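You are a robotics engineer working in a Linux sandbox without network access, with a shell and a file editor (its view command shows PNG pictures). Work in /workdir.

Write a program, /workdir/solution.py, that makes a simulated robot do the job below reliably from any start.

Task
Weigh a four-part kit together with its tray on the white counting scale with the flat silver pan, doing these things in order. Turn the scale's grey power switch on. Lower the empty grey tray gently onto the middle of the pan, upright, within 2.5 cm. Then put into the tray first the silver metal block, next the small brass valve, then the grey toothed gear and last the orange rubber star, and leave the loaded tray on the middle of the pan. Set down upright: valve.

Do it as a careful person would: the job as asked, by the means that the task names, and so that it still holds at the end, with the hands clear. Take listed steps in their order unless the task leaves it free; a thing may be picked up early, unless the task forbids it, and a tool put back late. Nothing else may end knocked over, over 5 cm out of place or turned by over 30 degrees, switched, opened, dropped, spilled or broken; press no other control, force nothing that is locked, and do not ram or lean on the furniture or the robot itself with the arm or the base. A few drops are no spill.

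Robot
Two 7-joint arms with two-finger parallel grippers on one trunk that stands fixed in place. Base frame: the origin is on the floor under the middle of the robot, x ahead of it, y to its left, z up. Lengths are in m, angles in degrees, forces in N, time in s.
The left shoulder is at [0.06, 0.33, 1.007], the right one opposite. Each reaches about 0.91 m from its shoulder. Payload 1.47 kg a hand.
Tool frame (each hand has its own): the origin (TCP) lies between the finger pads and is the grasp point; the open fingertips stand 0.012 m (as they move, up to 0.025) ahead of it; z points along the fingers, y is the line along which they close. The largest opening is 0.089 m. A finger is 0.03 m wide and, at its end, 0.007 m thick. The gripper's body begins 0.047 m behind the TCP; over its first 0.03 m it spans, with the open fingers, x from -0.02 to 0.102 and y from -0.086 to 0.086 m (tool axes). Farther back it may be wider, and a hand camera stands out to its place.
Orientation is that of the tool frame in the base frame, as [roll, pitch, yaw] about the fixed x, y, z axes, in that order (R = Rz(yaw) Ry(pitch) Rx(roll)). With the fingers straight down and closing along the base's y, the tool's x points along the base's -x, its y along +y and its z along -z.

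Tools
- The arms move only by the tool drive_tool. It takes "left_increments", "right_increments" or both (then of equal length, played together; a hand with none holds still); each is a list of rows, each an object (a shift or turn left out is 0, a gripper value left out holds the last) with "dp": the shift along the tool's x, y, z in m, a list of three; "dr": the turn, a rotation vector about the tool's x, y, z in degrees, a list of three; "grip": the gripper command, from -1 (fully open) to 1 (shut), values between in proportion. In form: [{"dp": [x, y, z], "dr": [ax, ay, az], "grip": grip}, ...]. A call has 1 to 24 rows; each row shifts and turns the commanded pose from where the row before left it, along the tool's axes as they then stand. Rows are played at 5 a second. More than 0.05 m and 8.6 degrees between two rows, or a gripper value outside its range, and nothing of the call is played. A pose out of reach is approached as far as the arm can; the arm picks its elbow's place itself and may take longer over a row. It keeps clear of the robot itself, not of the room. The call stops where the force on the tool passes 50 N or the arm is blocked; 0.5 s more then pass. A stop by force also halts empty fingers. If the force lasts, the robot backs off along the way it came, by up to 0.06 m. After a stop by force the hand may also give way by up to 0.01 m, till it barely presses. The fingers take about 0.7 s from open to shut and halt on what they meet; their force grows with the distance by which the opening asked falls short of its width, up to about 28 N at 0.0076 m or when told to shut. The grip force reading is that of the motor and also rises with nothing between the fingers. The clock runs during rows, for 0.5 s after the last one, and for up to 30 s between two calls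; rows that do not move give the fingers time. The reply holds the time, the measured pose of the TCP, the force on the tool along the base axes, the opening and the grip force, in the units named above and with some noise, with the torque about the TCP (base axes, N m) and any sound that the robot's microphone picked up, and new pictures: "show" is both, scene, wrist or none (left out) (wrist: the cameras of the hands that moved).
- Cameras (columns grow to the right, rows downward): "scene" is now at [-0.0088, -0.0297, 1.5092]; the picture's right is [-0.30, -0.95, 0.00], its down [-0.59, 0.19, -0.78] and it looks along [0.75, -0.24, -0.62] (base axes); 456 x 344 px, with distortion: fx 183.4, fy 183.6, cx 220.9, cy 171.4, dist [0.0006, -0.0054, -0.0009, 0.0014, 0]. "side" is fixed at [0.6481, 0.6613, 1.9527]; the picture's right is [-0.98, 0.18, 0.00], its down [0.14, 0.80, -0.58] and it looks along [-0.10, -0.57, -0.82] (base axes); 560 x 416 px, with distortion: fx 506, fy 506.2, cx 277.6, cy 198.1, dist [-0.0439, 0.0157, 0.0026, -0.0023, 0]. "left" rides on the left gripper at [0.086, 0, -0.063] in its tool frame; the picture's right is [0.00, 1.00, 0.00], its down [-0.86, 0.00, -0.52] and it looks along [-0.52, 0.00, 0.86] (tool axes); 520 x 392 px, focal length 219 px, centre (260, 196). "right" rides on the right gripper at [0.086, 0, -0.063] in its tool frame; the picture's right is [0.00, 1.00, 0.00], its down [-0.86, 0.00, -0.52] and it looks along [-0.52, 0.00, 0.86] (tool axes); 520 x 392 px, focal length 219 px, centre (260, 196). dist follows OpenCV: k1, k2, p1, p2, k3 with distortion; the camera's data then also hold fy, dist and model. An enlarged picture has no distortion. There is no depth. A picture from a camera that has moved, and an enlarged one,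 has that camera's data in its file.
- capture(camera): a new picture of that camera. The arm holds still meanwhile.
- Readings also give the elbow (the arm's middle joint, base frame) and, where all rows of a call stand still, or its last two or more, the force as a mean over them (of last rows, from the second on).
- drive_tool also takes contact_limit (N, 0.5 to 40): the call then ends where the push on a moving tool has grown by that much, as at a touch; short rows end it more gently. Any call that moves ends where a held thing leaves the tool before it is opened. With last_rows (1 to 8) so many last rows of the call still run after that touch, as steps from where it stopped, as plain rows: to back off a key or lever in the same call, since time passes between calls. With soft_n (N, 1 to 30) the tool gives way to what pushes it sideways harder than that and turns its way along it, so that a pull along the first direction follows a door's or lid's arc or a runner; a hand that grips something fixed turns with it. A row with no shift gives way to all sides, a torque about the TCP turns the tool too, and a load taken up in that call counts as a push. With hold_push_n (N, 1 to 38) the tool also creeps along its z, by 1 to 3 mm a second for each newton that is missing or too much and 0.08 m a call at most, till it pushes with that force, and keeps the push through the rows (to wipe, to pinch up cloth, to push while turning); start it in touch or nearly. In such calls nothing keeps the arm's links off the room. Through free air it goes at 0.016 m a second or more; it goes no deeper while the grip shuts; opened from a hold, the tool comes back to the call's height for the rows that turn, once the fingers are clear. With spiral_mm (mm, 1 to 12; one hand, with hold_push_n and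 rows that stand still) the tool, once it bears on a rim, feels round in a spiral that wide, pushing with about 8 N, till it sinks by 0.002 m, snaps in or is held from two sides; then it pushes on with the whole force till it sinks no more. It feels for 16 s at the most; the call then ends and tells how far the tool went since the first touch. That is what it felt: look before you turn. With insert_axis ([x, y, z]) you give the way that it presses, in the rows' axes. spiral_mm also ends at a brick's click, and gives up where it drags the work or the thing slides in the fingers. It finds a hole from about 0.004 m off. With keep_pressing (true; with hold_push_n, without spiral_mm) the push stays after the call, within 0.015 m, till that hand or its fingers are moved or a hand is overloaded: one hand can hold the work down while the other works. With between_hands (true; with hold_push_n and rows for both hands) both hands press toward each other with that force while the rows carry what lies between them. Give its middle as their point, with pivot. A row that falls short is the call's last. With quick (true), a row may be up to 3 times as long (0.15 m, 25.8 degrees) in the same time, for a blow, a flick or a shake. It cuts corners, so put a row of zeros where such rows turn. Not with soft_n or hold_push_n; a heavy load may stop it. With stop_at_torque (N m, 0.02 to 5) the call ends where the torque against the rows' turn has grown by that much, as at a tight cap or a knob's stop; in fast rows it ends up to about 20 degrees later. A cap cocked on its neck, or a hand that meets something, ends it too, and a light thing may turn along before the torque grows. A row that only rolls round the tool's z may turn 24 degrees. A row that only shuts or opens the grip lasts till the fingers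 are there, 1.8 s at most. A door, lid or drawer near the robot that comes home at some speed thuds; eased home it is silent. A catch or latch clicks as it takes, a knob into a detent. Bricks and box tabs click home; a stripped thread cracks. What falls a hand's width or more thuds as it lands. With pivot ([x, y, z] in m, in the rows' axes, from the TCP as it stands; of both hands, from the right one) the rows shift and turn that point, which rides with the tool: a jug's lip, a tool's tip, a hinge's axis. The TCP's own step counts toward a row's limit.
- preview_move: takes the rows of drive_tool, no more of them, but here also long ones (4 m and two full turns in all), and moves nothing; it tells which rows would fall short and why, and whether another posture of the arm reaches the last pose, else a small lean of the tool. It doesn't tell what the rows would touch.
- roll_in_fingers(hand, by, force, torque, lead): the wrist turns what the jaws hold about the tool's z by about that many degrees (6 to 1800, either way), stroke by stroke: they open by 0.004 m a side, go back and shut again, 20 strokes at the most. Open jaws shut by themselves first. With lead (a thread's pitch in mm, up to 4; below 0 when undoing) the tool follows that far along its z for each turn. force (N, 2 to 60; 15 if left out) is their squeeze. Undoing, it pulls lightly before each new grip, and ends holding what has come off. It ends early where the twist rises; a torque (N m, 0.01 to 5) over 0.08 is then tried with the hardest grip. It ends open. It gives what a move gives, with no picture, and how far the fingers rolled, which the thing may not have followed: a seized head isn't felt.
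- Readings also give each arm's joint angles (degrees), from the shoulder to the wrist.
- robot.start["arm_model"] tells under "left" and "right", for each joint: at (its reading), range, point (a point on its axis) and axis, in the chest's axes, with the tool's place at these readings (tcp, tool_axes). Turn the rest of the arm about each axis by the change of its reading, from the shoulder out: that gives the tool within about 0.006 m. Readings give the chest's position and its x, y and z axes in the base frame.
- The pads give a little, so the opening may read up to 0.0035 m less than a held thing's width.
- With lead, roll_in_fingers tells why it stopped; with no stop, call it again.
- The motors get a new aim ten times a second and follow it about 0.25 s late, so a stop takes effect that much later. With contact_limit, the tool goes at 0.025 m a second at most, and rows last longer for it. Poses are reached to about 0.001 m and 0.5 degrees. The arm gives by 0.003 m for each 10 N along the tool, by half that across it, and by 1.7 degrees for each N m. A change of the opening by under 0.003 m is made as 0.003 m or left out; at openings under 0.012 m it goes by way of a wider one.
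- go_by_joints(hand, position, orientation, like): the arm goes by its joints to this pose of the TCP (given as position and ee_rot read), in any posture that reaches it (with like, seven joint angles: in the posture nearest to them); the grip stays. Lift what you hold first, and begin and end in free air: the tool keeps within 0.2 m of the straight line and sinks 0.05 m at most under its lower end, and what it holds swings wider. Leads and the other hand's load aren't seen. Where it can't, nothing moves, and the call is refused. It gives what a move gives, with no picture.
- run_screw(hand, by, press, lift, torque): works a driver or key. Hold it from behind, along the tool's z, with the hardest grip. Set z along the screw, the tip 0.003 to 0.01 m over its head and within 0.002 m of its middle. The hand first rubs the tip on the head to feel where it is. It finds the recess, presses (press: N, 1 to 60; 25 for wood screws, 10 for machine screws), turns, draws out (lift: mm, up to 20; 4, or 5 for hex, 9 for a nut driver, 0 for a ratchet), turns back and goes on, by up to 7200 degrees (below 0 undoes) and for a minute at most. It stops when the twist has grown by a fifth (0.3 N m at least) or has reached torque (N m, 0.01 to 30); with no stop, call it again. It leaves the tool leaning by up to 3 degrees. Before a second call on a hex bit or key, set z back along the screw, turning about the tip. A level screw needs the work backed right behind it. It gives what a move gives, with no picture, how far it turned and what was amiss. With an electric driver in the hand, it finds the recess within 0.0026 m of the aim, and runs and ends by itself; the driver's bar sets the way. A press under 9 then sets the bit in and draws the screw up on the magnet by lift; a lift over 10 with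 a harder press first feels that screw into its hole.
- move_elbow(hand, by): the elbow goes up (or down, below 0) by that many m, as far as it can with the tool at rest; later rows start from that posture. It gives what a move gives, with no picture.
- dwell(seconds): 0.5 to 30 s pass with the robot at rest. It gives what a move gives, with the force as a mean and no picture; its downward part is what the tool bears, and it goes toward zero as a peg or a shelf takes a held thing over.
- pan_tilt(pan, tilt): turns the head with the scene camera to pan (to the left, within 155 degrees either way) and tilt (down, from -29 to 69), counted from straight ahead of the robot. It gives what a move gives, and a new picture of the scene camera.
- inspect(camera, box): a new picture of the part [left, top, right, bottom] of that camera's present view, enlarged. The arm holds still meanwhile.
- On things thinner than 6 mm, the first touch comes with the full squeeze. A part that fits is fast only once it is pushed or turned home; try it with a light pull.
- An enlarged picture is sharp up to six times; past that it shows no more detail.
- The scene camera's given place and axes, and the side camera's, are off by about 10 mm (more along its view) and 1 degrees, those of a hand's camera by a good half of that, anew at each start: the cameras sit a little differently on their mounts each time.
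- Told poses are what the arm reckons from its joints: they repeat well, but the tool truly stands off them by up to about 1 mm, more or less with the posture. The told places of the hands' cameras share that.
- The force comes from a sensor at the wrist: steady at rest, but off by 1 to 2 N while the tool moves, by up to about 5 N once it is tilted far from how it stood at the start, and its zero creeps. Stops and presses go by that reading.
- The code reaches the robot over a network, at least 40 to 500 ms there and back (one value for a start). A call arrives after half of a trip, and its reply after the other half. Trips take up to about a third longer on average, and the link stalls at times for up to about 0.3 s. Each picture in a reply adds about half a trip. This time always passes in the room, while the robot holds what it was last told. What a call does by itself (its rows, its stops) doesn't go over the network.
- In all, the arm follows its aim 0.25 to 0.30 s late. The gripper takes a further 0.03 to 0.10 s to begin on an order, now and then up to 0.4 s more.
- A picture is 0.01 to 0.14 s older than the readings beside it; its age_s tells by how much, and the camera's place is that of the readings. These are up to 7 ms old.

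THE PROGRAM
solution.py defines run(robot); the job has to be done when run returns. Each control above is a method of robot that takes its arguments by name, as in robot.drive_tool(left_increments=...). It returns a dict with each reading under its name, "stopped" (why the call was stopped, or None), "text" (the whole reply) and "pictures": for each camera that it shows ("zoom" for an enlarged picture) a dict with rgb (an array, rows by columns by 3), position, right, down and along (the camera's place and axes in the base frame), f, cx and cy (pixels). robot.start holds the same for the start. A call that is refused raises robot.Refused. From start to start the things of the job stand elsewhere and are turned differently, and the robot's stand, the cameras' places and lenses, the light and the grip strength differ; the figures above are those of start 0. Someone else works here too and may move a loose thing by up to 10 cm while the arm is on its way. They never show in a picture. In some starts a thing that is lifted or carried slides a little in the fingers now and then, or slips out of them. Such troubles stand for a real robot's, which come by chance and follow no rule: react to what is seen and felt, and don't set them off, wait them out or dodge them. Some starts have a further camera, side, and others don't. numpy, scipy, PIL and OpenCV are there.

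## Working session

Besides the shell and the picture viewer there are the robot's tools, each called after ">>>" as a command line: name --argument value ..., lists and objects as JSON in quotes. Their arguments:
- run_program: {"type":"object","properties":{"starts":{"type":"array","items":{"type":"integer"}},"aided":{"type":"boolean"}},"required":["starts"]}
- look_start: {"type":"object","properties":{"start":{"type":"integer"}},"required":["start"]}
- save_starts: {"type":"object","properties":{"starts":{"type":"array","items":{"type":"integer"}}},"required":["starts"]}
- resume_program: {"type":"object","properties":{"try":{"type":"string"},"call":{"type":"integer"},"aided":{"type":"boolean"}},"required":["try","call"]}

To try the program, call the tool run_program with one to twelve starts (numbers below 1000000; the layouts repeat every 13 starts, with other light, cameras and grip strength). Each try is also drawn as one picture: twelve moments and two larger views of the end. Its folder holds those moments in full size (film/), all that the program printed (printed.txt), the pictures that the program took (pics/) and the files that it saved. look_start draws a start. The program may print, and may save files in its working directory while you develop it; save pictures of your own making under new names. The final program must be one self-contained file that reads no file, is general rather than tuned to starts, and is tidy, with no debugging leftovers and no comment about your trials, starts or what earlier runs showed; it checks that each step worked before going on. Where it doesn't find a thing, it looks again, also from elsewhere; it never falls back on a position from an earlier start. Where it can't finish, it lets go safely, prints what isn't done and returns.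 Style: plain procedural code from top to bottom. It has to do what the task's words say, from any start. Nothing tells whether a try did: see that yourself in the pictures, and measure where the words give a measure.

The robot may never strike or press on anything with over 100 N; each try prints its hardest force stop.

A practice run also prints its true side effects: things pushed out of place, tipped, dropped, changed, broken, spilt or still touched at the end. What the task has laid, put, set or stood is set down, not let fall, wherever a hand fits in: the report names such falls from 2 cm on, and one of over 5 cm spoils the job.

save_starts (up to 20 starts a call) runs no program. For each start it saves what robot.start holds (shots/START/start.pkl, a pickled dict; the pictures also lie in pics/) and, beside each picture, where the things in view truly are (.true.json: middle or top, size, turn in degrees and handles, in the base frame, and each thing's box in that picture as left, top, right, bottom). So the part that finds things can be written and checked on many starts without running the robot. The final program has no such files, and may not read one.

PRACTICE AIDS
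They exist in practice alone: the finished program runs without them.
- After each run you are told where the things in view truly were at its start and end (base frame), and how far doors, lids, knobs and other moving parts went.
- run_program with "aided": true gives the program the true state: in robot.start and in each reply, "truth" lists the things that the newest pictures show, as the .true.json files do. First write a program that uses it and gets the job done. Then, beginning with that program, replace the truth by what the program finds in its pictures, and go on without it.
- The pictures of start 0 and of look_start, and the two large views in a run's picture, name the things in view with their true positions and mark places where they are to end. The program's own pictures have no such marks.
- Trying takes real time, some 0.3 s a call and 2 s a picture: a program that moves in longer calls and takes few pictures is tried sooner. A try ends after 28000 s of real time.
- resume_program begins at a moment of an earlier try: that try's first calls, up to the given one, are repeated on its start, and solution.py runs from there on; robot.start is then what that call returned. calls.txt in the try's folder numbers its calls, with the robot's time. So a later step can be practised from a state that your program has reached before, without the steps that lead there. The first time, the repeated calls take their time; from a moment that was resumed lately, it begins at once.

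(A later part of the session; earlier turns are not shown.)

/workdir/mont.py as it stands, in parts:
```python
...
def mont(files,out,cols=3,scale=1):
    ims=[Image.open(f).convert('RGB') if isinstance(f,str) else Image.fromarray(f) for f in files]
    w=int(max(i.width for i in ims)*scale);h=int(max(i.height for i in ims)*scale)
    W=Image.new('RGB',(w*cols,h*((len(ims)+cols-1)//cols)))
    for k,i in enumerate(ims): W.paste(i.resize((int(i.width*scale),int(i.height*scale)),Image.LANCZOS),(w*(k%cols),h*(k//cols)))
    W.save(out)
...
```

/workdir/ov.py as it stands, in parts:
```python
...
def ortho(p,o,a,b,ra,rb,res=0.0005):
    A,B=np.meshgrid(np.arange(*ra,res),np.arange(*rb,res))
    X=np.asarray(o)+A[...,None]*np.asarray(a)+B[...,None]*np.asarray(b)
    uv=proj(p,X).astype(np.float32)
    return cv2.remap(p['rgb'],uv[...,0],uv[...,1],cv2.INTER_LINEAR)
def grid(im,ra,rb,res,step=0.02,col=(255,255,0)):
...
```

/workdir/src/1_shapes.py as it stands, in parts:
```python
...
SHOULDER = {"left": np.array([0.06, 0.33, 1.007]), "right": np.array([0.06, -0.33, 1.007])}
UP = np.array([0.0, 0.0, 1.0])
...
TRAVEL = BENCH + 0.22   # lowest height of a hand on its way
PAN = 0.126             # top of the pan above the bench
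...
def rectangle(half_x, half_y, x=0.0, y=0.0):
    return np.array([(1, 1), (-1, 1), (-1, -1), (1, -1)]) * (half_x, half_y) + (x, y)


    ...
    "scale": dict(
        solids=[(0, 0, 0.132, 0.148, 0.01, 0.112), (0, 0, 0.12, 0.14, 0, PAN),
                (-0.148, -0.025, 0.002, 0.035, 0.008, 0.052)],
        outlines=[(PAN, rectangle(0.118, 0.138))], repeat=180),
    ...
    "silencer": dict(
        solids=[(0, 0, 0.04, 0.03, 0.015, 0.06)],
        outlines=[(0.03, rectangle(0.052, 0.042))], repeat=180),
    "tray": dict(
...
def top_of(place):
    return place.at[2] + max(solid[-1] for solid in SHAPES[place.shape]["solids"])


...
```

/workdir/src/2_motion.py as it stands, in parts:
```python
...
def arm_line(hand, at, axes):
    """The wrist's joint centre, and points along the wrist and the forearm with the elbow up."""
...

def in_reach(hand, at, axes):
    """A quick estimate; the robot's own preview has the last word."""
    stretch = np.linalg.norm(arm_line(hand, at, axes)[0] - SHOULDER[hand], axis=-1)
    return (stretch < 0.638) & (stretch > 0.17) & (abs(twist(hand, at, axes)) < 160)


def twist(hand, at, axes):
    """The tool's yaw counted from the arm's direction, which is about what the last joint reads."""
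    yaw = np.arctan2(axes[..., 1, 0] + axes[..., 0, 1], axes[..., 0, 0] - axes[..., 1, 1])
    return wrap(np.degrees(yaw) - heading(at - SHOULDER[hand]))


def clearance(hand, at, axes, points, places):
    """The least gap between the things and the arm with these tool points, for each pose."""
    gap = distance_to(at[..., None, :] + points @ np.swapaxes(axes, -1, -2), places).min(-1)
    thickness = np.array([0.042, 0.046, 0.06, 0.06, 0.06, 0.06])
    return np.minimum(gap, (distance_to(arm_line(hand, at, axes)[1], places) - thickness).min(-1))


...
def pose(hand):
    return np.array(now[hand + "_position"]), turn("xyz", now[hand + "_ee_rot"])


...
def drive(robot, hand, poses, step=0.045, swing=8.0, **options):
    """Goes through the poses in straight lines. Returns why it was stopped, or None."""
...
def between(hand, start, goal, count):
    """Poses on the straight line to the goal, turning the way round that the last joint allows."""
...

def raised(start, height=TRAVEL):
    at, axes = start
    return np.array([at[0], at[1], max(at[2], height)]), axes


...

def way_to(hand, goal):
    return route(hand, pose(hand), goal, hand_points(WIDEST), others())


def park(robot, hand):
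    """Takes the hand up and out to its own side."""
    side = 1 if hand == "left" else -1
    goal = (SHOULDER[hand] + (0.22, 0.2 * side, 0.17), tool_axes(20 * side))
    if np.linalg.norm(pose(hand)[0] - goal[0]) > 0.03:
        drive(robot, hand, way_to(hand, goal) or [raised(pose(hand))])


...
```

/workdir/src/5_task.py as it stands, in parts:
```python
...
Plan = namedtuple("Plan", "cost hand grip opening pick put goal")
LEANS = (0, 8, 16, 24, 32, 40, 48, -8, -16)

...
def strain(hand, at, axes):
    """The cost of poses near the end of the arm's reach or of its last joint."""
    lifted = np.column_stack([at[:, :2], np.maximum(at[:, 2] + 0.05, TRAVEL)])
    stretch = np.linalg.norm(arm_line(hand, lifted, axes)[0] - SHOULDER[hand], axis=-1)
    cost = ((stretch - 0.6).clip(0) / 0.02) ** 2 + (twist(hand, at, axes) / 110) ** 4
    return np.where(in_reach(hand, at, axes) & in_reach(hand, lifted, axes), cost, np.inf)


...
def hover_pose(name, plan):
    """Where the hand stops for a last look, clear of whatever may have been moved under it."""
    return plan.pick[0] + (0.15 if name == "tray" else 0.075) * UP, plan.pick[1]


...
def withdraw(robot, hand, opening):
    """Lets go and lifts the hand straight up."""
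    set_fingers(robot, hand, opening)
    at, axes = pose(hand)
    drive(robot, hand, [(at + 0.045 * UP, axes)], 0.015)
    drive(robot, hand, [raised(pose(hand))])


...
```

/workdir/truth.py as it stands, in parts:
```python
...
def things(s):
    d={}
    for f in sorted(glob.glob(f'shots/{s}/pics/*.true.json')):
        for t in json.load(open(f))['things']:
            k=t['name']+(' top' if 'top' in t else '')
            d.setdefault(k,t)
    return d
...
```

```bash
cd /workdir && cat dev_truth.py sim.py truth.py lay.py ov.py wire.py mont.py build.sh; ls; ls runs shots
```

```text
# ---- dev only
import pickle,time
TRUE={};LOG=[]
NAMES={'valve block':'block','poppet valve':'valve','hardened pump gear':'gear','coupling spider':'star','counting tray':'tray'}
def eat(r):
    for t in r.get('truth') or []:
        n=NAMES.get(t['name'])
        if n and 'centre' in t:
            p=Place(n,np.array(t['centre'][:2]+[t['foot_top_z'][0]]),t['yaw']+{'tray':90,'star':-12}.get(n,0))
            if n in TRUE and (np.linalg.norm(TRUE[n].at-p.at)>.003 or t['tilt']>3): print('   truth',now.get('clock'),n,p.at,t['yaw'],'tilt',t['tilt'])
            TRUE[n]=p
        if t['name']=='scale pan' and 'top' in t:
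            s=TRUE['scale']=Place('scale',np.array(t['top'][:2]+[.8]),t['yaw']+90)
            TRUE['tester']=Place('tester',on(s,(.04,.66,0)),s.yaw); TRUE['silencer']=Place('silencer',on(s,(.16,.32,0)),s.yaw+90)
_ask=ask
def ask(robot,control,**a):
    r=_ask(robot,control,**a)
    if r['pictures']: eat(r)
    heard=[l for l in r['text'].split('\n') if l.startswith('heard')]
    if r['stopped'] or heard:
        h='left' if 'left_increments' in a else 'right'
        print('   stop',r['clock'],h,str(r['stopped'])[:100],heard,r[h+'_position'],r[h+'_ft_force'],r[h+'_opening'])
    return r
_as_view=as_view
def as_view(p,c):
    v=_as_view(p,c);LOG.append(dict(view=v,clock=now['clock'],truth={k:tuple(x) for k,x in TRUE.items()},raw=now.get('truth')));return v
def find_machines(robot,views):
    for n in('scale','tester'):world[n]=TRUE[n]
def locate(name,views,around=None,reach=.13):
    if name in TRUE: world[name]=TRUE[name];return True
def has_moved(name,views):
    m=np.linalg.norm(world[name].at-TRUE[name].at)>.005;world[name]=TRUE[name];return m
_choose=choose_plan
def choose_plan(robot,name,sf):
    t=time.time();p,w=_choose(robot,name,sf)
    if p: print(now['clock'],name,sf.__name__,p.hand,'cost %.1f open %.3f lean %.0f'%(p.cost,p.opening,np.degrees(np.arcsin(p.pick[1][2,0]))),'twist %.0f %.0f'%(twist(p.hand,*p.pick),twist(p.hand,*p.put)),within(world['scale'],p.goal.at).round(3),'%.1fs'%(time.time()-t))
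    else: print(name,'no plan')
    return p,w
_pick=pick_up
def pick_up(robot,plan):
    r=_pick(robot,plan);print('   grip',r,opening_of(plan.hand),now[plan.hand+'_finger_force']);return r
_run=run
def run(robot):
    now.update(robot.start);eat(robot.start)
    try:_run(robot)
    finally:
        print({k:(v*[1000,1000,1000,57.3,57.3,57.3]).round(1).tolist() for k,v in mounts.items()})
        pickle.dump(dict(log=LOG,mounts=mounts),open('log.pkl','wb'))
# offline check of the planner on the saved layouts (no robot)
import sys,pickle,time,numpy as np
import solution as S
from truth import things
def setup(s):
    st=pickle.load(open(f'shots/{s}/start.pkl','rb'));S.now.update(st);S.TRUE.clear();S.eat({'truth':list(things(s).values())});S.world.clear();S.world.update(S.TRUE)
def lean(p):return np.degrees(np.arcsin(p.pick[1][2,0]))
def play(verbose=True):
    out=[]
    sp=S.switch_plans();out.append('sw '+(' '.join('%.1f/%s/%d/%d'%(c,h[0],y,l) for c,h,y,l in sp[:2]) or 'NONE'))
    for n in('tray',)+S.KIT:
        f=S.pan_spots if n=='tray' else S.tray_spots
        P=sorted([p for h in S.HANDS for p in S.plans_for(n,h,f(n,h))],key=lambda p:p.cost)
        if not P: out.append(n+' NONE');S.world.pop(n);continue
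        p=P[0];out.append('%s %s c%.1f l%.0f o%.0f'%(n,p.hand[0],p.cost,lean(p),p.opening*1000)+('' if S.carrying_way(n,p,p.pick) else ' NOWAY'));S.world[n]=p.goal
    return ' | '.join(out)
if __name__=='__main__':
    S.print=lambda *a:None
    for s in range(13):
        setup(s);t=time.time();print(s,play(),'%.1fs'%(time.time()-t))
import json,glob,pickle,sys
def things(s):
    d={}
    for f in sorted(glob.glob(f'shots/{s}/pics/*.true.json')):
        for t in json.load(open(f))['things']:
            k=t['name']+(' top' if 'top' in t else '')
            d.setdefault(k,t)
    return d
if __name__=='__main__':
  for s in map(int,sys.argv[1:]):
    st=pickle.load(open(f'shots/{s}/start.pkl','rb'))
    print('==',s,st['left_position'],st['left_ee_rot'],st['right_position'],st['right_ee_rot'],st['head pan, tilt'],st['chest position'],list(st['pictures']))
    for k,t in sorted(things(s).items()):
        print('  ',k,{a:b for a,b in t.items() if a not in('name','box','moves','now','tilt')})
from truth import *
import numpy as np,os
for s in sorted(map(int,os.listdir('shots')),key=lambda s:(s%13,s)):
    d=things(s); st=pickle.load(open(f'shots/{s}/start.pkl','rb'))
    p=d['scale pan top']; a=np.radians(p['yaw']+90); R=np.array([[np.cos(a),-np.sin(a)],[np.sin(a),np.cos(a)]]); o=np.array(p['top'][:2])
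    f=lambda c:'(%.3f %.3f)'%tuple(R.T@(np.array(c[:2])-o))
    out=f"{s%13:2d} {s:6d} pan{p['top']} {p['yaw']+90:.0f} "
    for k,n in (('counting tray','T'),('valve block','B'),('poppet valve','V'),('hardened pump gear','G'),('coupling spider','S')):
        out+= n+(f(d[k]['centre'])+'%4.0f '%(d[k]['yaw']-p['yaw']-90) if k in d else ' none ')
    print(out,'side' in st['pictures'],[round(st['pictures'][c]['f']) for c in ('left','right','scene')])
import numpy as np,cv2,pickle
def proj(p,X):
    d=np.asarray(X,float)-p['position']
    z=d@p['along']
    return np.stack([p['cx']+p['f']*(d@p['right'])/z,p['cy']+p['f']*(d@p['down'])/z],-1)
def ortho(p,o,a,b,ra,rb,res=0.0005):
    A,B=np.meshgrid(np.arange(*ra,res),np.arange(*rb,res))
    X=np.asarray(o)+A[...,None]*np.asarray(a)+B[...,None]*np.asarray(b)
    uv=proj(p,X).astype(np.float32)
    return cv2.remap(p['rgb'],uv[...,0],uv[...,1],cv2.INTER_LINEAR)
def grid(im,ra,rb,res,step=0.02,col=(255,255,0)):
    im=np.ascontiguousarray(im);o=im.copy()
    for k in range(int(np.ceil(ra[0]/step)),int(ra[1]/step)+1):
        x=int(round((k*step-ra[0])/res));cv2.line(o,(x,0),(x,im.shape[0]),col,1)
    for k in range(int(np.ceil(rb[0]/step)),int(rb[1]/step)+1):
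        y=int(round((k*step-rb[0])/res));cv2.line(o,(0,y),(im.shape[1],y),col,1)
    im=cv2.addWeighted(im,.7,o,.3,0)
    for k in range(int(np.ceil(ra[0]/step)),int(ra[1]/step)+1):
        x=int(round((k*step-ra[0])/res));cv2.putText(im,'%d'%round(k*step*1000),(x-10,10),0,.33,(255,0,255),1)
    for k in range(int(np.ceil(rb[0]/step)),int(rb[1]/step)+1):
        y=int(round((k*step-rb[0])/res));cv2.putText(im,'%d'%round(k*step*1000),(0,y+3),0,.33,(255,0,255),1)
    return im
from ov import *;from mont import mont
import itertools
def boxedges(lo,hi):
    c=np.array(list(itertools.product(*zip(lo,hi))))
    return [(a,b) for a,b in itertools.combinations(c,2) if (a!=b).sum()==1]
def draw(p,edges,o,sc=2):
    im=cv2.resize(p['rgb'],None,fx=sc,fy=sc,interpolation=cv2.INTER_CUBIC)
    for a,b in edges:
        X=o+np.linspace(a,b,40);ok=(X-p['position'])@p['along']>.02
        for q in (proj(p,X[ok])+.5)*sc-.5: cv2.circle(im,tuple(int(round(v)) for v in np.clip(q,-9,9999)),1,(255,0,255),-1)
    return im
if __name__=='__main__':
    P=pickle.load(open('cal0.pkl','rb'));o=np.array([.68,-.1,.8])
    E=boxedges((-.14,-.16,0),(.14,.16,.11))+boxedges((-.12,-.14,.116),(.12,.14,.126))+boxedges((-.11,.46,0),(.21,.86,.10))+boxedges((-.035,.565,.104),(.115,.755,.104))+boxedges((0,.49,.33),(.08,.83,.36))+boxedges((.005,.625,.36),(.075,.695,.46))+boxedges((.03,.51,.1),(.05,.53,.33))+boxedges((-.287,-.38,0),(.4,.9,0))
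    st=pickle.load(open('shots/4/start.pkl','rb'));s9=pickle.load(open('shots/9/start.pkl','rb'))
    mont([draw(P[6],E,o),draw(P[14],E,o),draw(st['pictures']['scene'],E,np.array([.63,-.05,.8])),draw(s9['pictures']['side'],E,np.array([.63,-.1,.8]))],'v/m.png',2,.8)
import sys
from PIL import Image
def mont(files,out,cols=3,scale=1):
    ims=[Image.open(f).convert('RGB') if isinstance(f,str) else Image.fromarray(f) for f in files]
    w=int(max(i.width for i in ims)*scale);h=int(max(i.height for i in ims)*scale)
    W=Image.new('RGB',(w*cols,h*((len(ims)+cols-1)//cols)))
    for k,i in enumerate(ims): W.paste(i.resize((int(i.width*scale),int(i.height*scale)),Image.LANCZOS),(w*(k%cols),h*(k//cols)))
    W.save(out)
if __name__=='__main__': mont(sys.argv[4:],sys.argv[1],int(sys.argv[2]),float(sys.argv[3]))
cd /workdir; cat src/[1-9]*.py $1 > solution.py; python3 -c "import solution" && wc -l solution.py
build.sh
cal.py
cal0.pkl
dev_truth.py
ex1.py
ex2.py
ex3.py
ex4.py
ex5.py
lay.py
lib0.py
mont.py
ov.py
pics
runs
shots
sim.py
solution.py
src
start0
truth.py
v
wire.py
x0.pkl
runs:
003_start0
004_start0
005_start0
006_start0
007_start0

shots:
0
1
10
1000
1001
11
12
13
14
15
16
17
18
19
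2
20
21
22
23
24
25
3
4
5
54321
6
7
777777
8
9
```

```bash
cd /workdir && python3 lay.py | awk '$2<13' && python3 truth.py 4 && sh build.sh dev_truth.py && python3 sim.py
```

```text
 0      0 pan[0.68, -0.1, 0.926] 0 T(-0.147 -0.315) -90 B(0.042 0.365) 153 V(0.069 0.243)-168 G(-0.059 0.374) 180 S(-0.163 0.337)  91  True [219, 219, 183]
 1      1 pan[0.73, -0.05, 0.926] 0 T(0.081 -0.326) -90 B(0.023 0.262) 131 V(-0.210 -0.005)-162 G(-0.129 0.425)   7 S(-0.202 0.345)-154  True [219, 219, 243]
 2      2 pan[0.58, -0.25, 0.926] 0 T(-0.094 -0.298) -90 B(-0.206 0.199)  60 V(-0.144 0.460)  98 G(-0.190 0.579)  89 S(0.051 0.199) -54  True [219, 219, 236]
 3      3 pan[0.481, -0.552, 0.926] -45 T(-0.153 -0.327) -90 B(-0.144 0.354)-124 V(-0.136 0.257)  92 G(-0.163 0.478)  58 S(0.025 0.215) -16  True [219, 219, 198]
 4      4 pan[0.63, -0.05, 0.926] 0 T(-0.128 -0.253) -90 B(0.082 0.222)-100 V(0.030 0.335) 120 G(-0.149 0.626)-101 S(-0.018 0.215) -47  True [219, 219, 237]
 5      5 pan[0.68, -0.05, 0.926] 0 T(0.062 -0.338) -90 B(-0.156 0.198)-127 V(-0.070 0.215) -53 G(-0.215 0.405) -14 S(0.039 0.260)-109  True [219, 219, 226]
 6      6 pan[0.481, -0.552, 0.926] -45 T(0.070 -0.291) -90 B(-0.006 0.427) -26 V(-0.151 0.253)  31 G(-0.216 0.412) 183 S(0.034 0.236) -56  True [219, 219, 183]
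 7      7 pan[0.48, -0.25, 0.926] 0 T(-0.099 -0.311) -90 B(0.070 0.423)-140 V(-0.170 0.040)  45 G(-0.104 0.193) -48 S(-0.109 0.390)-131  True [219, 219, 237]
 8      8 pan[0.63, -0.05, 0.926] 0 T(0.016 -0.242) -90 B(-0.148 0.523)-146 V(-0.088 0.193)  70 G(0.025 0.312)-170 S(-0.065 0.344) 165  True [219, 219, 206]
 9      9 pan[0.63, -0.1, 0.926] 0 T(0.090 -0.328) -90 B(-0.054 0.355) -27 V(-0.218 0.436) -46 G(-0.016 0.227)-157 S(0.035 0.385) -81  True [219, 219, 225]
10     10 pan[0.63, -0.1, 0.926] 0 T(-0.037 -0.242) -90 B(-0.122 0.427)-143 V(-0.002 0.202)  87 G(-0.218 0.360)  90 S(-0.162 0.257)  -9  True [219, 219, 184]
11     11 pan[0.481, -0.552, 0.926] -45 T(0.098 -0.240) -90 B(-0.146 0.431) -70 V(-0.153 0.185) 103 G(-0.163 0.591) 180 S(-0.039 0.244) 141  True [219, 219, 238]
12     12 pan[0.68, -0.05, 0.926] 0 T(0.038 -0.310) -90 B(-0.130 0.231)  13 V(0.043 0.319) -69 G(-0.131 0.488)-171 S(0.119 0.203)   1  True [219, 219, 226]
== 4 [0.364, 0.1443, 1.211] [180.0, 0.0, -180.0] [0.3692, -0.1312, 1.1593] [180.0, 0.0, -180.0] [8.8, 43.2] [0.0001, 0.0001, 1.007] ['scene', 'right', 'left', 'side']
   counting scale power switch {'centre': [0.476, 0.053, 0.843], 'handles': [[0.468, 0.053, 0.843]], 'axis': [1.0, 0.0, 0.0], 'pivot': [0.488, 0.053, 0.843], 'shut_open': [0.0, 90.0]}
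   counting scale sample button {'centre': [0.479, -0.105, 0.84], 'handles': [[0.474, -0.105, 0.84]], 'axis': [1.0, 0.0, 0.0], 'shut_open': [0.0, 0.004]}
   counting scale tare button {'centre': [0.479, -0.045, 0.84], 'handles': [[0.474, -0.045, 0.84]], 'axis': [1.0, 0.0, 0.0], 'shut_open': [0.0, 0.004]}
   counting tray {'centre': [0.502, -0.303, 0.82], 'size': [0.16, 0.2, 0.04], 'yaw': -90.0, 'foot_top_z': [0.8, 0.84]}
   counting tray top {'top': [0.502, -0.303, 0.804], 'size': [0.144, 0.184], 'yaw': -90.0}
   coupling spider {'centre': [0.612, 0.165, 0.807], 'size': [0.042, 0.041, 0.014], 'yaw': -47.0, 'foot_top_z': [0.8, 0.814]}
   hardened pump gear {'centre': [0.481, 0.576, 0.809], 'size': [0.059, 0.058, 0.018], 'yaw': -101.0, 'foot_top_z': [0.8, 0.818]}
   poppet valve {'centre': [0.66, 0.285, 0.82], 'size': [0.033, 0.038, 0.04], 'yaw': 120.0, 'foot_top_z': [0.8, 0.84]}
   scale pan {'centre': [0.63, -0.05, 0.921], 'axis': [0.0, 0.0, -1.0], 'shut_open': [0.0, 0.005]}
   scale pan top {'top': [0.63, -0.05, 0.926], 'size': [0.24, 0.2], 'yaw': -90.0}
   valve block {'centre': [0.712, 0.172, 0.822], 'size': [0.07, 0.05, 0.045], 'yaw': -100.0, 'foot_top_z': [0.8, 0.845]}
887 solution.py
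0 sw 0.1/l/0/-33 0.1/r/0/-33 | tray r c2.6 l8 o28 | block l c7.2 l32 o74 | valve l c17.1 l24 o56 | gear l c13.5 l16 o83 | star l c22.2 l24 o65 1.3s
1 sw 2.6/l/0/-25 2.7/r/0/-25 | tray r c6.2 l24 o28 | block l c8.4 l32 o74 | valve r c17.6 l24 o56 | gear l c15.8 l24 o83 | star l c15.2 l32 o65 1.2s
2 sw NONE | tray r c2.5 l0 o28 | block r c4.1 l0 o89 | valve r c8.7 l16 o56 | gear r c6.8 l24 o83 | star r c35.6 l32 o65 1.8s
3 sw 0.0/l/0/-33 0.1/l/0/-41 | tray r c2.5 l0 o28 | block r c2.7 l0 o74 | valve r c2.5 l0 o56 | gear r c4.2 l16 o83 | star r c10.8 l-8 o65 1.3s
4 sw 0.1/l/0/-33 0.2/r/0/-33 | tray r c2.4 l0 o28 | block NONE | valve l c4.8 l24 o56 | gear l c6.7 l32 o83 | star l c7.3 l24 o65 1.0s
5 sw 2.0/l/0/-25 2.1/r/0/-25 | tray r c2.6 l0 o28 | block l c7.5 l32 o89 | valve l c11.7 l24 o56 | gear l c4.6 l16 o83 | star l c20.4 l16 o65 1.3s
6 sw 0.0/l/0/-33 0.1/l/0/-41 | tray r c2.5 l0 o28 | block r c13.1 l24 o89 | valve r c7.5 l0 o56 | gear r c4.2 l0 o83 | star r c20.4 l8 o65 1.2s
7 sw 8.1/l/0/-25 8.7/l/0/-33 | tray r c2.4 l0 o28 | block r c16.2 l32 o62 | valve NONE | gear r c6.3 l-16 o83 | star r c7.9 l0 o65 1.4s
8 sw 0.1/l/0/-33 0.2/r/0/-33 | tray r c2.4 l0 o28 | block l c7.6 l24 o74 | valve l c8.6 l24 o56 | gear l c2.8 l8 o83 | star l c26.2 l24 o65 1.2s
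9 sw 0.1/l/0/-33 0.1/r/0/-33 | tray r c2.8 l8 o28 | block l c5.3 l24 o74 | valve l c12.1 l24 o56 | gear l c9.6 l16 o71 | star l c26.0 l24 o65 1.4s
10 sw 0.1/l/0/-33 0.1/r/0/-33 | tray r c2.4 l0 o28 | block l c5.5 l24 o74 | valve l c12.1 l24 o56 | gear l c5.7 l8 o83 | star l c25.7 l24 o65 1.5s
11 sw 0.0/l/0/-33 0.2/l/0/-41 | tray r c2.5 l0 o28 | block r c4.7 l8 o62 | valve r c3.0 l-8 o56 | gear r c8.7 l32 o83 | star r c8.9 l0 o65 1.3s
12 sw 0.1/l/0/-33 0.1/r/0/-33 | tray r c2.6 l0 o28 | block l c7.0 l24 o89 | valve l c17.3 l24 o56 | gear l c12.0 l32 o83 | star NONE 1.0s
```

View /workdir/start0/pics/000_side.png

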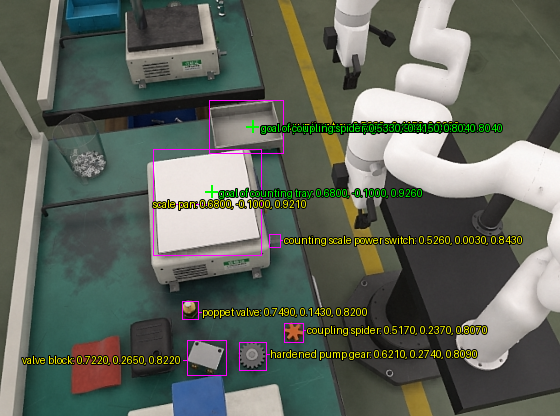

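```bash
cd /workdir && cat > t1.py <<'E'
import pickle,numpy as np,cv2
from ov import *;from mont import mont
from truth import things
ims=[]
for s in (2,4,7,12):
    st=pickle.load(open(f'shots/{s}/start.pkl','rb'));p=st['pictures']['side']
    pan=things(s)['scale pan top']['top']
    im=ortho(p,[pan[0],pan[1],.81],[0,-1,0],[-1,0,0],(-.5,.1),(-.3,.3),.001)
    ims.append(grid(im,(-.5,.1),(-.3,.3),.001,.05))
mont(ims,'v/m.png',2,1)
E
python3 t1.py; python3 -c "
import json,glob
for f in glob.glob('shots/4/pics/*.true.json'):
    print(f,[t['name'] for t in json.load(open(f))['things']])
"; cat runs/007_start0/printed.txt | tail -5; ls runs/007_start0
```

```text
shots/4/pics/000_side.true.json ['counting scale power switch', 'counting tray', 'scale pan', 'valve block', 'counting tray', 'poppet valve', 'hardened pump gear', 'coupling spider', 'counting scale sample button', 'counting scale tare button', 'scale pan']
shots/4/pics/000_scene.true.json ['counting scale power switch', 'counting tray', 'scale pan', 'valve block', 'counting tray', 'poppet valve', 'hardened pump gear', 'coupling spider', 'counting scale sample button', 'counting scale tare button', 'scale pan']
shots/4/pics/000_right.true.json ['counting scale power switch', 'counting tray', 'scale pan', 'valve block', 'counting tray', 'poppet valve', 'hardened pump gear', 'coupling spider', 'counting scale sample button', 'counting scale tare button', 'scale pan']
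shots/4/pics/000_left.true.json ['counting scale power switch', 'counting tray', 'scale pan', 'valve block', 'counting tray', 'poppet valve', 'hardened pump gear', 'coupling spider', 'counting scale sample button', 'counting scale tare button', 'scale pan']
left_moment: [0.04, -0.02, 0.01]
left_opening: 0.0296
left_finger_force: 0.2
left_j
 88.5 None [0.5814, -0.0994, 0.9599] [-179.8, 0.2, -90.0] [0.1, 0.0, 0.2] [0.0, 0.03, 0.01] 0.0249 0.1 []
calls.txt
film
film.png
pics
printed.txt
solution.py
```

View /workdir/v/m.png

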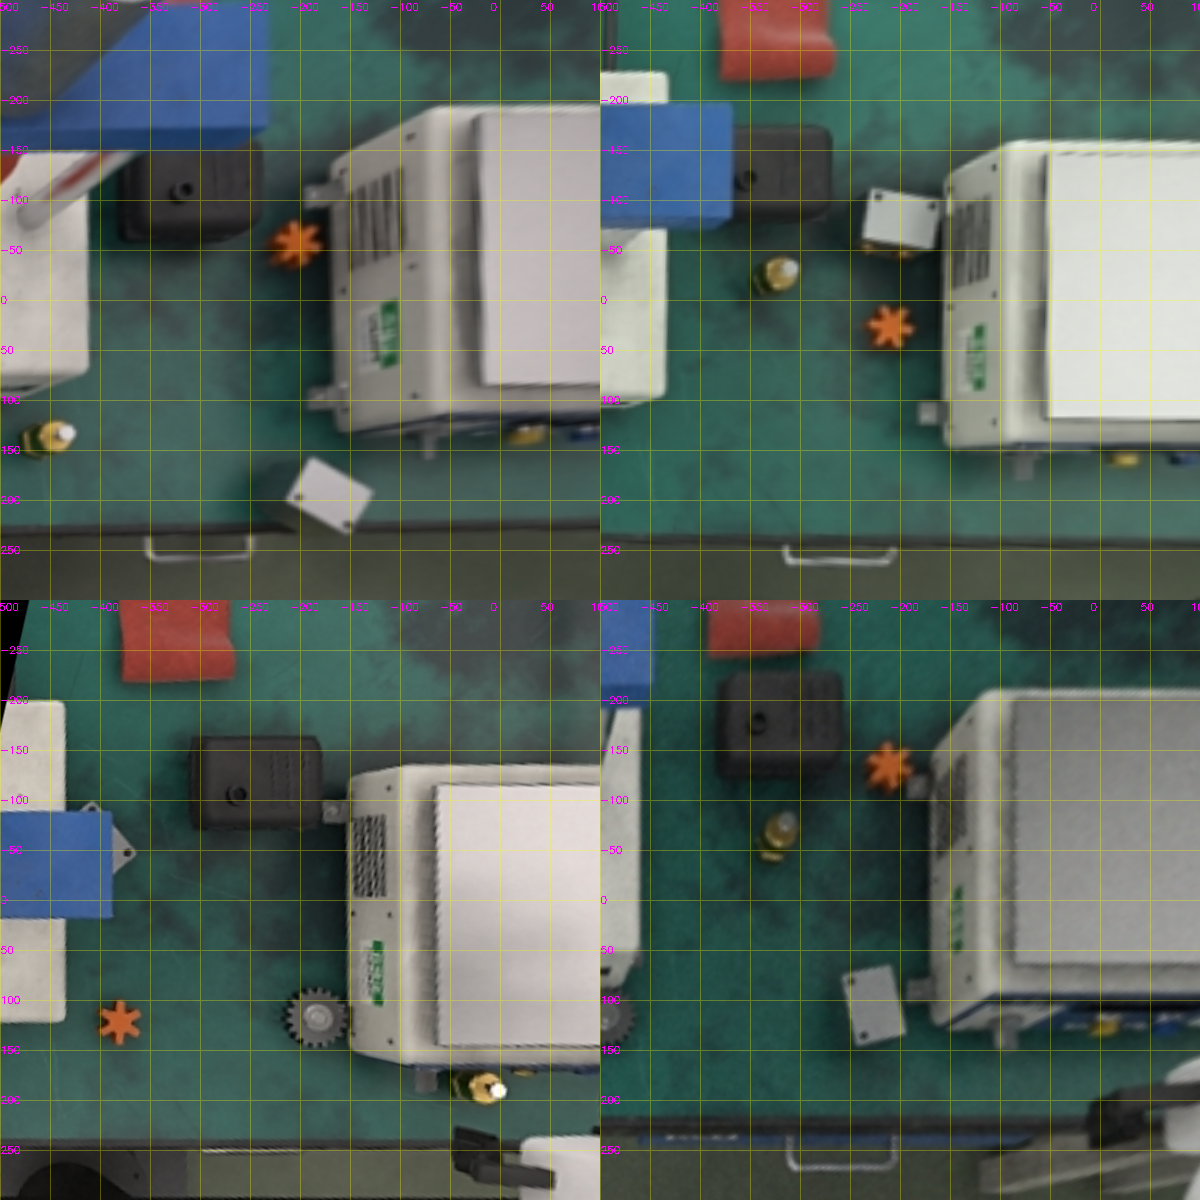

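```bash
cd /workdir && cat > t1.py <<'E'
import pickle,numpy as np,cv2
from ov import *;from mont import mont
P=pickle.load(open('cal0.pkl','rb'));o=np.array([.68,-.1,.8])
for k,p in enumerate(P): print(k,(p['position']-o).round(3),np.round(p['along'],2))
mont([p['rgb'] for p in P],'v/m.png',6,.5)
E
python3 t1.py
```

```text
0 [-0.372  0.198  0.368] [ 0.5   0.01 -0.86]
1 [-0.373  0.398  0.368] [ 0.51  0.01 -0.86]
2 [-0.371  0.647  0.37 ] [ 0.5   0.01 -0.86]
3 [-0.245  0.385  0.367] [ 0.35  0.36 -0.86]
4 [-0.126  0.207  0.369] [-0.02  0.5  -0.86]
5 [-0.012  0.287  0.368] [-0.37  0.34 -0.86]
6 [0.071 0.302 0.391] [-0.26 -0.01 -0.97]
7 [0.003 0.469 0.349] [-0.35 -0.37 -0.86]
8 [-0.101  0.493  0.368] [ 0.01 -0.5  -0.86]
9 [-0.107  0.642  0.368] [-0.08 -0.5  -0.86]
10 [-0.074  0.653  0.405] [-0.01 -0.01 -1.  ]
11 [-0.035  0.203  0.403] [-0.01 -0.   -1.  ]
12 [0.015 0.051 0.406] [-0.   -0.01 -1.  ]
13 [-0.172  0.102  0.335] [ 0.33 -0.01 -0.94]
14 [-0.195  0.604  0.335] [ 0.5  -0.   -0.87]
15 [-0.365 -0.102  0.367] [ 0.51 -0.02 -0.86]
16 [-0.315 -0.351  0.317] [ 0.51 -0.01 -0.86]
17 [-0.242 -0.293  0.267] [ 0.35 -0.38 -0.86]
18 [-0.132 -0.266  0.266] [-0.01 -0.51 -0.86]
19 [-0.009 -0.298  0.281] [-0.35  0.01 -0.94]
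20 [-0.13  -0.335  0.287] [ 0.02  0.51 -0.86]
21 [ 0.01  -0.098  0.4  ] [-0.02  0.02 -1.  ]
22 [-0.118  0.002  0.407] [ 0.25  0.01 -0.97]
```

View /workdir/v/m.png

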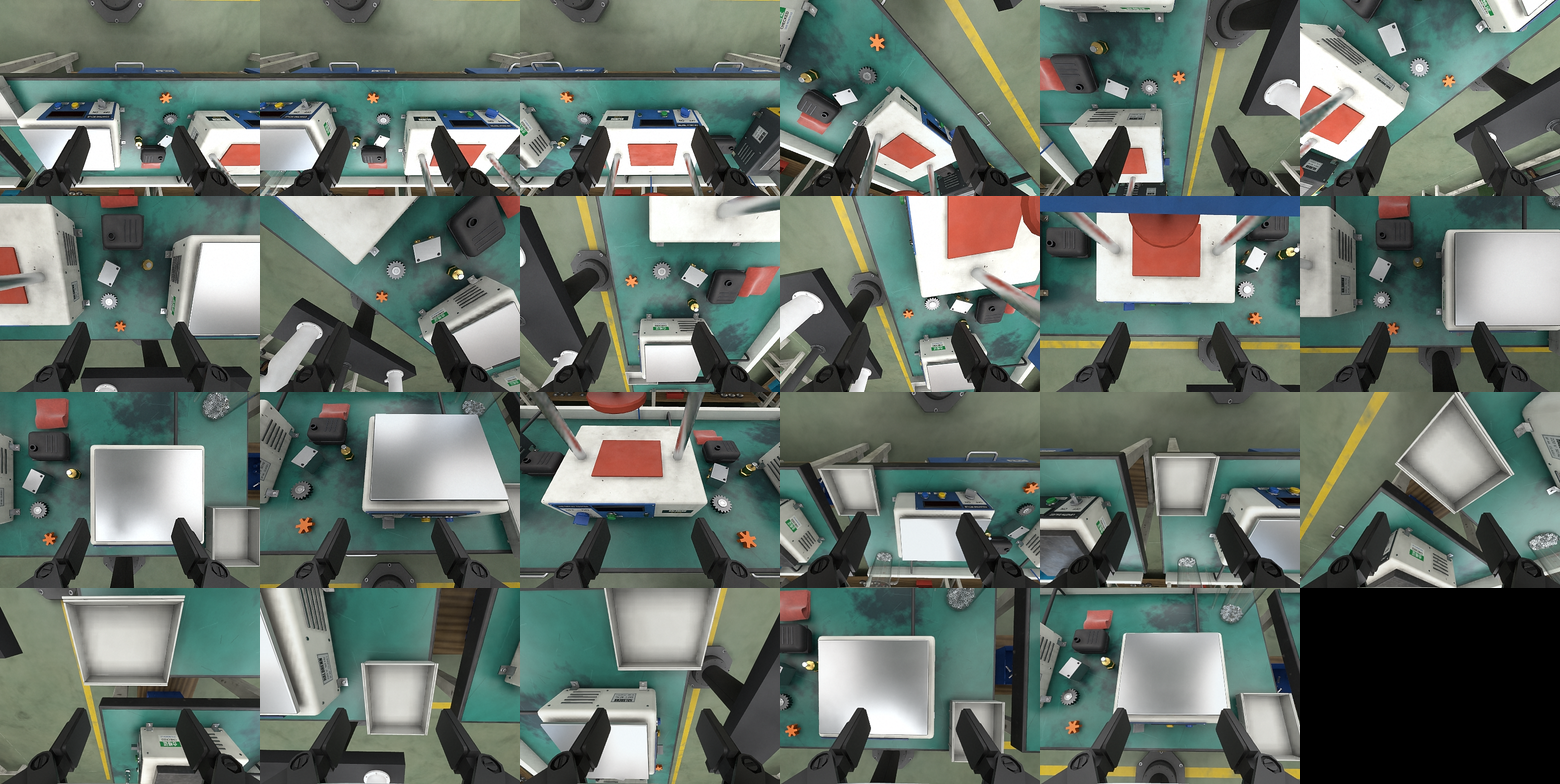

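```bash
cd /workdir && cat > t1.py <<'E'
import pickle,numpy as np,cv2
from ov import *;from mont import mont
P=pickle.load(open('cal0.pkl','rb'));o=np.array([.68,-.1,.8])
def top(k,h,rv,ru,res=.0005):
    # columns: v ; rows: u
    return grid(ortho(P[k],o+[0,0,h],[0,1,0],[1,0,0],rv,ru,res),rv,ru,res,.02)
def side(k,v,ru,rh,res=.0005):
    return grid(ortho(P[k],o+[0,v,0],[1,0,0],[0,0,-1],ru,rh,res),ru,rh,res,.02)
mont([top(6,0.0,(.12,.42),(-.02,.28)),top(6,0.05,(.12,.42),(-.02,.28)),top(13,.045,(-.12,.18),(-.26,.04)),top(11,.105,(-.0,.3),(-.2,.1)),top(8,.05,(.12,.42),(-.02,.28)),top(3,.05,(.12,.42),(-.02,.28))],'v/m.png',3,.9)
E
python3 t1.py
```

```text
(no output)
```

View /workdir/v/m.png

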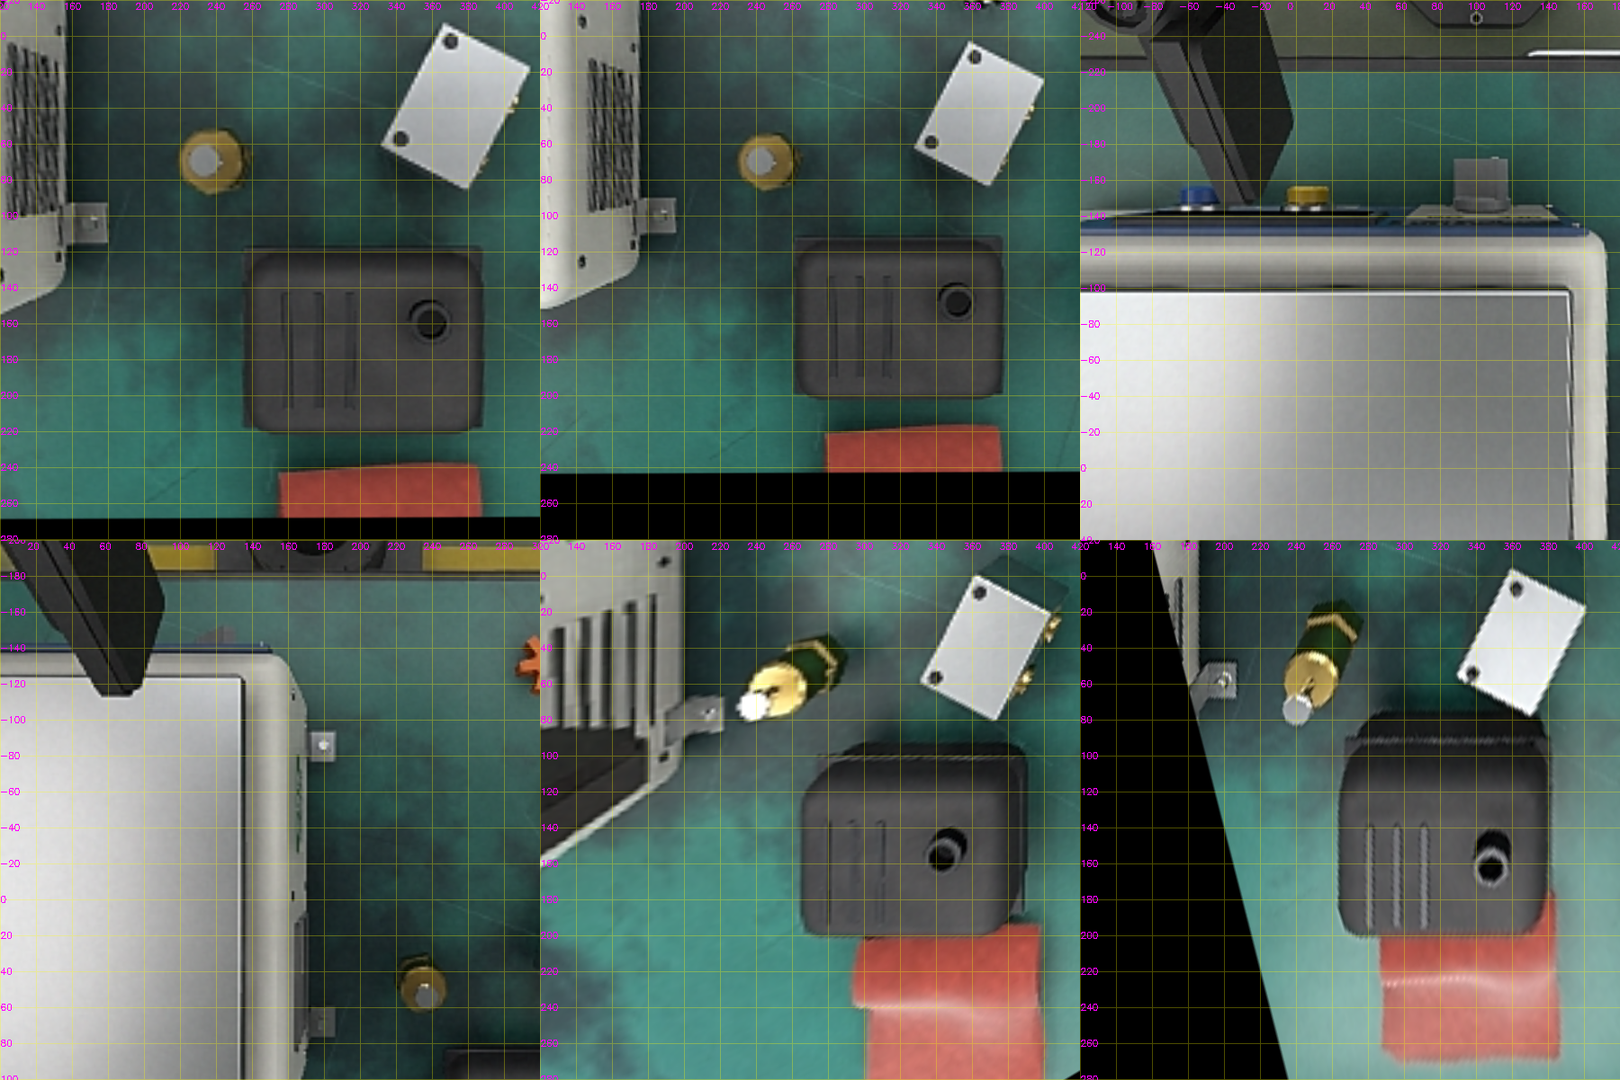

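```bash
cd /workdir
python3 - <<'E'
import re
s=open('src/1_shapes.py').read()
s=s.replace('''        solids=[(0, 0, 0.132, 0.148, 0.01, 0.112), (0, 0, 0.12, 0.14, 0, PAN),
                (-0.148, -0.025, 0.002, 0.035, 0.008, 0.052)],''','''        solids=[(0, 0, 0.132, 0.15, 0.01, 0.11), (0, 0, 0.119, 0.139, 0, PAN),
                (-0.147, 0.005, 0.01, 0.011, 0, 0.052), (-0.147, -0.055, 0.01, 0.011, 0, 0.052),
                (-0.157, 0.103, 0.015, 0.015, 0, 0.059)],''')
s=s.replace('''        solids=[(0, 0, 0.04, 0.03, 0.015, 0.06)],
        outlines=[(0.03, rectangle(0.052, 0.042))], repeat=180),''','''        solids=[(0, 0, 0.05, 0.036, 0.01, 0.053), (0, 0, 0.032, 0.012, 0.01, 0.065)],
        outlines=[(0.027, rectangle(0.061, 0.047))], repeat=180),''')
open('src/1_shapes.py','w').write(s)

s=open('src/2_motion.py').read()
s=s.replace('''def in_reach(hand, at, axes):
    """A quick estimate; the robot's own preview has the last word."""
    stretch = np.linalg.norm(arm_line(hand, at, axes)[0] - SHOULDER[hand], axis=-1)
    return (stretch < 0.638) & (stretch > 0.17) & (abs(twist(hand, at, axes)) < 160)
''','''def stretch(hand, at, axes):
    return np.linalg.norm(arm_line(hand, at, axes)[0] - SHOULDER[hand], axis=-1)


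def in_reach(hand, at, axes):
    """A quick estimate; the robot's own preview has the last word."""
    return (abs(stretch(hand, at, axes) - 0.404) < 0.234) & (abs(twist(hand, at, axes)) < 160)
''')
a=s.index('def raised(');b=s.index('def way_to(')
s=s[:a]+'''def climb(hand, start, height=TRAVEL):
    """Poses from start straight up to the height, drawing in where the arm would be too short."""
    (at, axes), poses = start, [start]
    for z in np.arange(at[2], height, 0.025):
        at = np.r_[at[:2], min(z + 0.025, height)]
        while stretch(hand, at, axes) > 0.636:
            at = at + 0.004 * (SHOULDER[hand] - at) * (1, 1, 0)
        poses.append((at, axes))
    return poses


def straightened(poses):
    """The same way without the poses that lie on a straight line between their neighbours."""
    bends = [b for a, b, c in zip(poses, poses[1:], poses[2:])
             if np.linalg.norm(np.cross(b[0] - a[0], c[0] - b[0])) > 1e-5]
    return bends + poses[-1:]


def route(hand, start, goal, points, places):
    """Poses from start up, across and down to the goal, going higher or drawing in toward the
    robot where something is in the way. None if there is no such way."""
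    def gaps(poses, places):
        return clearance(hand, *map(np.array, zip(*poses)), points, places)

    tall = [place for place in places if top_of(place) > TRAVEL]
    for pull, rise in itertools.product((0, 0.2, 0.4), (0, 0.02, 0.04, 0.06)):
        up, down = climb(hand, start, TRAVEL + rise), climb(hand, goal, TRAVEL + rise)
        at, axes = between(hand, up[-1], down[-1], 2)[0]
        via = (at + pull * (SHOULDER[hand] - at) * (1, 1, 0), axes)
        across = between(hand, up[-1], via, 12) + between(hand, via, down[-1], 12)
        if (gaps(across, places).min() > min(0.022, gaps([up[-1], down[-1]], tall).min() - 0.002)
                and all(g.min() > min(0.01, g[0] - 0.002) for g in (gaps(up, places), gaps(down, places)))):
            return straightened(up) + across[5::6] + straightened(down[::-1])
    return None


'''+s[b:]
s=s.replace("way_to(hand, goal) or [raised(pose(hand))]","way_to(hand, goal) or climb(hand, pose(hand))")
open('src/2_motion.py','w').write(s)

s=open('src/5_task.py').read()
s=s.replace('''    lifted = np.column_stack([at[:, :2], np.maximum(at[:, 2] + 0.05, TRAVEL)])
    stretch = np.linalg.norm(arm_line(hand, lifted, axes)[0] - SHOULDER[hand], axis=-1)
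    cost = ((stretch - 0.6).clip(0) / 0.02) ** 2 + (twist(hand, at, axes) / 110) ** 4
''','''    lifted = at + 0.075 * UP
    cost = ((stretch(hand, lifted, axes) - 0.6).clip(0) / 0.02) ** 2 + (twist(hand, at, axes) / 110) ** 4
''')
s=s.replace("drive(robot, hand, [raised(pose(hand))])","drive(robot, hand, straightened(climb(hand, pose(hand))))")
s=s.replace('''    return plan.pick[0] + (0.15 if name == "tray" else 0.075) * UP, plan.pick[1]''','''    return climb(plan.hand, plan.pick, plan.pick[0][2] + (0.15 if name == "tray" else 0.075))[-1]''')
s=s.replace("LEANS = (0, 8, 16, 24, 32, 40, 48, -8, -16)","LEANS = (0, 8, 16, 24, 32, 40, 48, -8, -16, -24)")
open('src/5_task.py','w').write(s)

s=open('dev_truth.py').read()
s=s.replace("TRUE={};LOG=[]","""TRUE={};LOG=[]
import builtins
def print(*a):
    with open('dev.txt','a') as f: builtins.print(*a,file=f)""")
open('dev_truth.py','w').write(s)
E
sh build.sh dev_truth.py && python3 sim.py
```

```text
909 solution.py
0 sw 0.1/l/0/-33 0.1/r/0/-33 | tray r c2.6 l8 o28 | block l c7.5 l32 o74 | valve l c17.7 l32 o56 | gear l c7.5 l16 o83 | star r c37.1 l16 o65 1.6s
1 sw 2.6/l/0/-25 2.7/r/0/-25 | tray r c3.1 l8 o28 | block l c9.1 l40 o74 | valve r c15.5 l24 o56 | gear l c18.2 l24 o83 | star l c14.6 l32 o65 1.5s
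2 sw NONE | tray r c2.5 l0 o28 | block r c4.1 l0 o89 | valve r c7.7 l8 o56 | gear r c5.8 l16 o83 | star r c14.6 l-16 o65 2.1s
3 sw 0.0/l/0/-33 0.1/l/0/-41 | tray r c2.5 l0 o28 | block r c2.7 l0 o74 | valve r c2.5 l0 o56 | gear r c4.1 l-8 o83 | star r c11.0 l-8 o65 1.6s
4 sw 0.1/l/0/-33 0.2/r/0/-33 | tray r c2.4 l0 o28 | block l c5.1 l24 o74 | valve l c10.1 l24 o56 | gear l c7.0 l32 o83 | star l c26.8 l24 o65 1.0s
5 sw 2.0/l/0/-25 2.1/r/0/-25 | tray r c2.6 l0 o28 | block r c6.5 l24 o89 | valve l c12.3 l24 o56 | gear l c6.7 l16 o83 | star l c12.8 l16 o65 1.2s
6 sw 0.0/l/0/-33 0.1/l/0/-41 | tray r c2.5 l0 o28 | block r c13.1 l24 o89 | valve r c7.5 l0 o56 | gear r c4.2 l0 o83 | star r c20.5 l8 o65 1.2s
7 sw 8.1/l/0/-25 8.7/l/0/-33 | tray r c2.4 l0 o28 | block r c16.2 l32 o62 | valve NONE | gear r c5.2 l-16 o83 | star r c7.9 l0 o65 1.4s
8 sw 0.1/l/0/-33 0.2/r/0/-33 | tray r c2.4 l0 o28 | block l c7.6 l24 o74 | valve l c10.2 l24 o56 | gear l c2.8 l8 o83 | star l c26.8 l24 o65 1.3s
9 sw 0.1/l/0/-33 0.1/r/0/-33 | tray r c2.7 l8 o28 | block l c5.4 l24 o74 | valve l c12.1 l24 o56 | gear l c9.8 l24 o83 | star l c26.1 l24 o65 1.7s
10 sw 0.1/l/0/-33 0.1/r/0/-33 | tray r c2.4 l0 o28 | block l c5.6 l24 o74 | valve l c12.1 l24 o56 | gear l c5.9 l8 o83 | star l c25.8 l24 o65 1.6s
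11 sw 0.0/l/0/-33 0.2/l/0/-41 | tray r c2.5 l0 o28 | block r c4.6 l8 o62 | valve r c3.0 l-8 o56 | gear r c7.0 l32 o83 | star r c8.9 l0 o65 1.5s
12 sw 0.1/l/0/-33 0.1/r/0/-33 | tray r c2.6 l0 o28 | block l c7.6 l32 o89 | valve l c12.6 l24 o56 | gear l c7.4 l32 o83 | star NONE 1.1s
```

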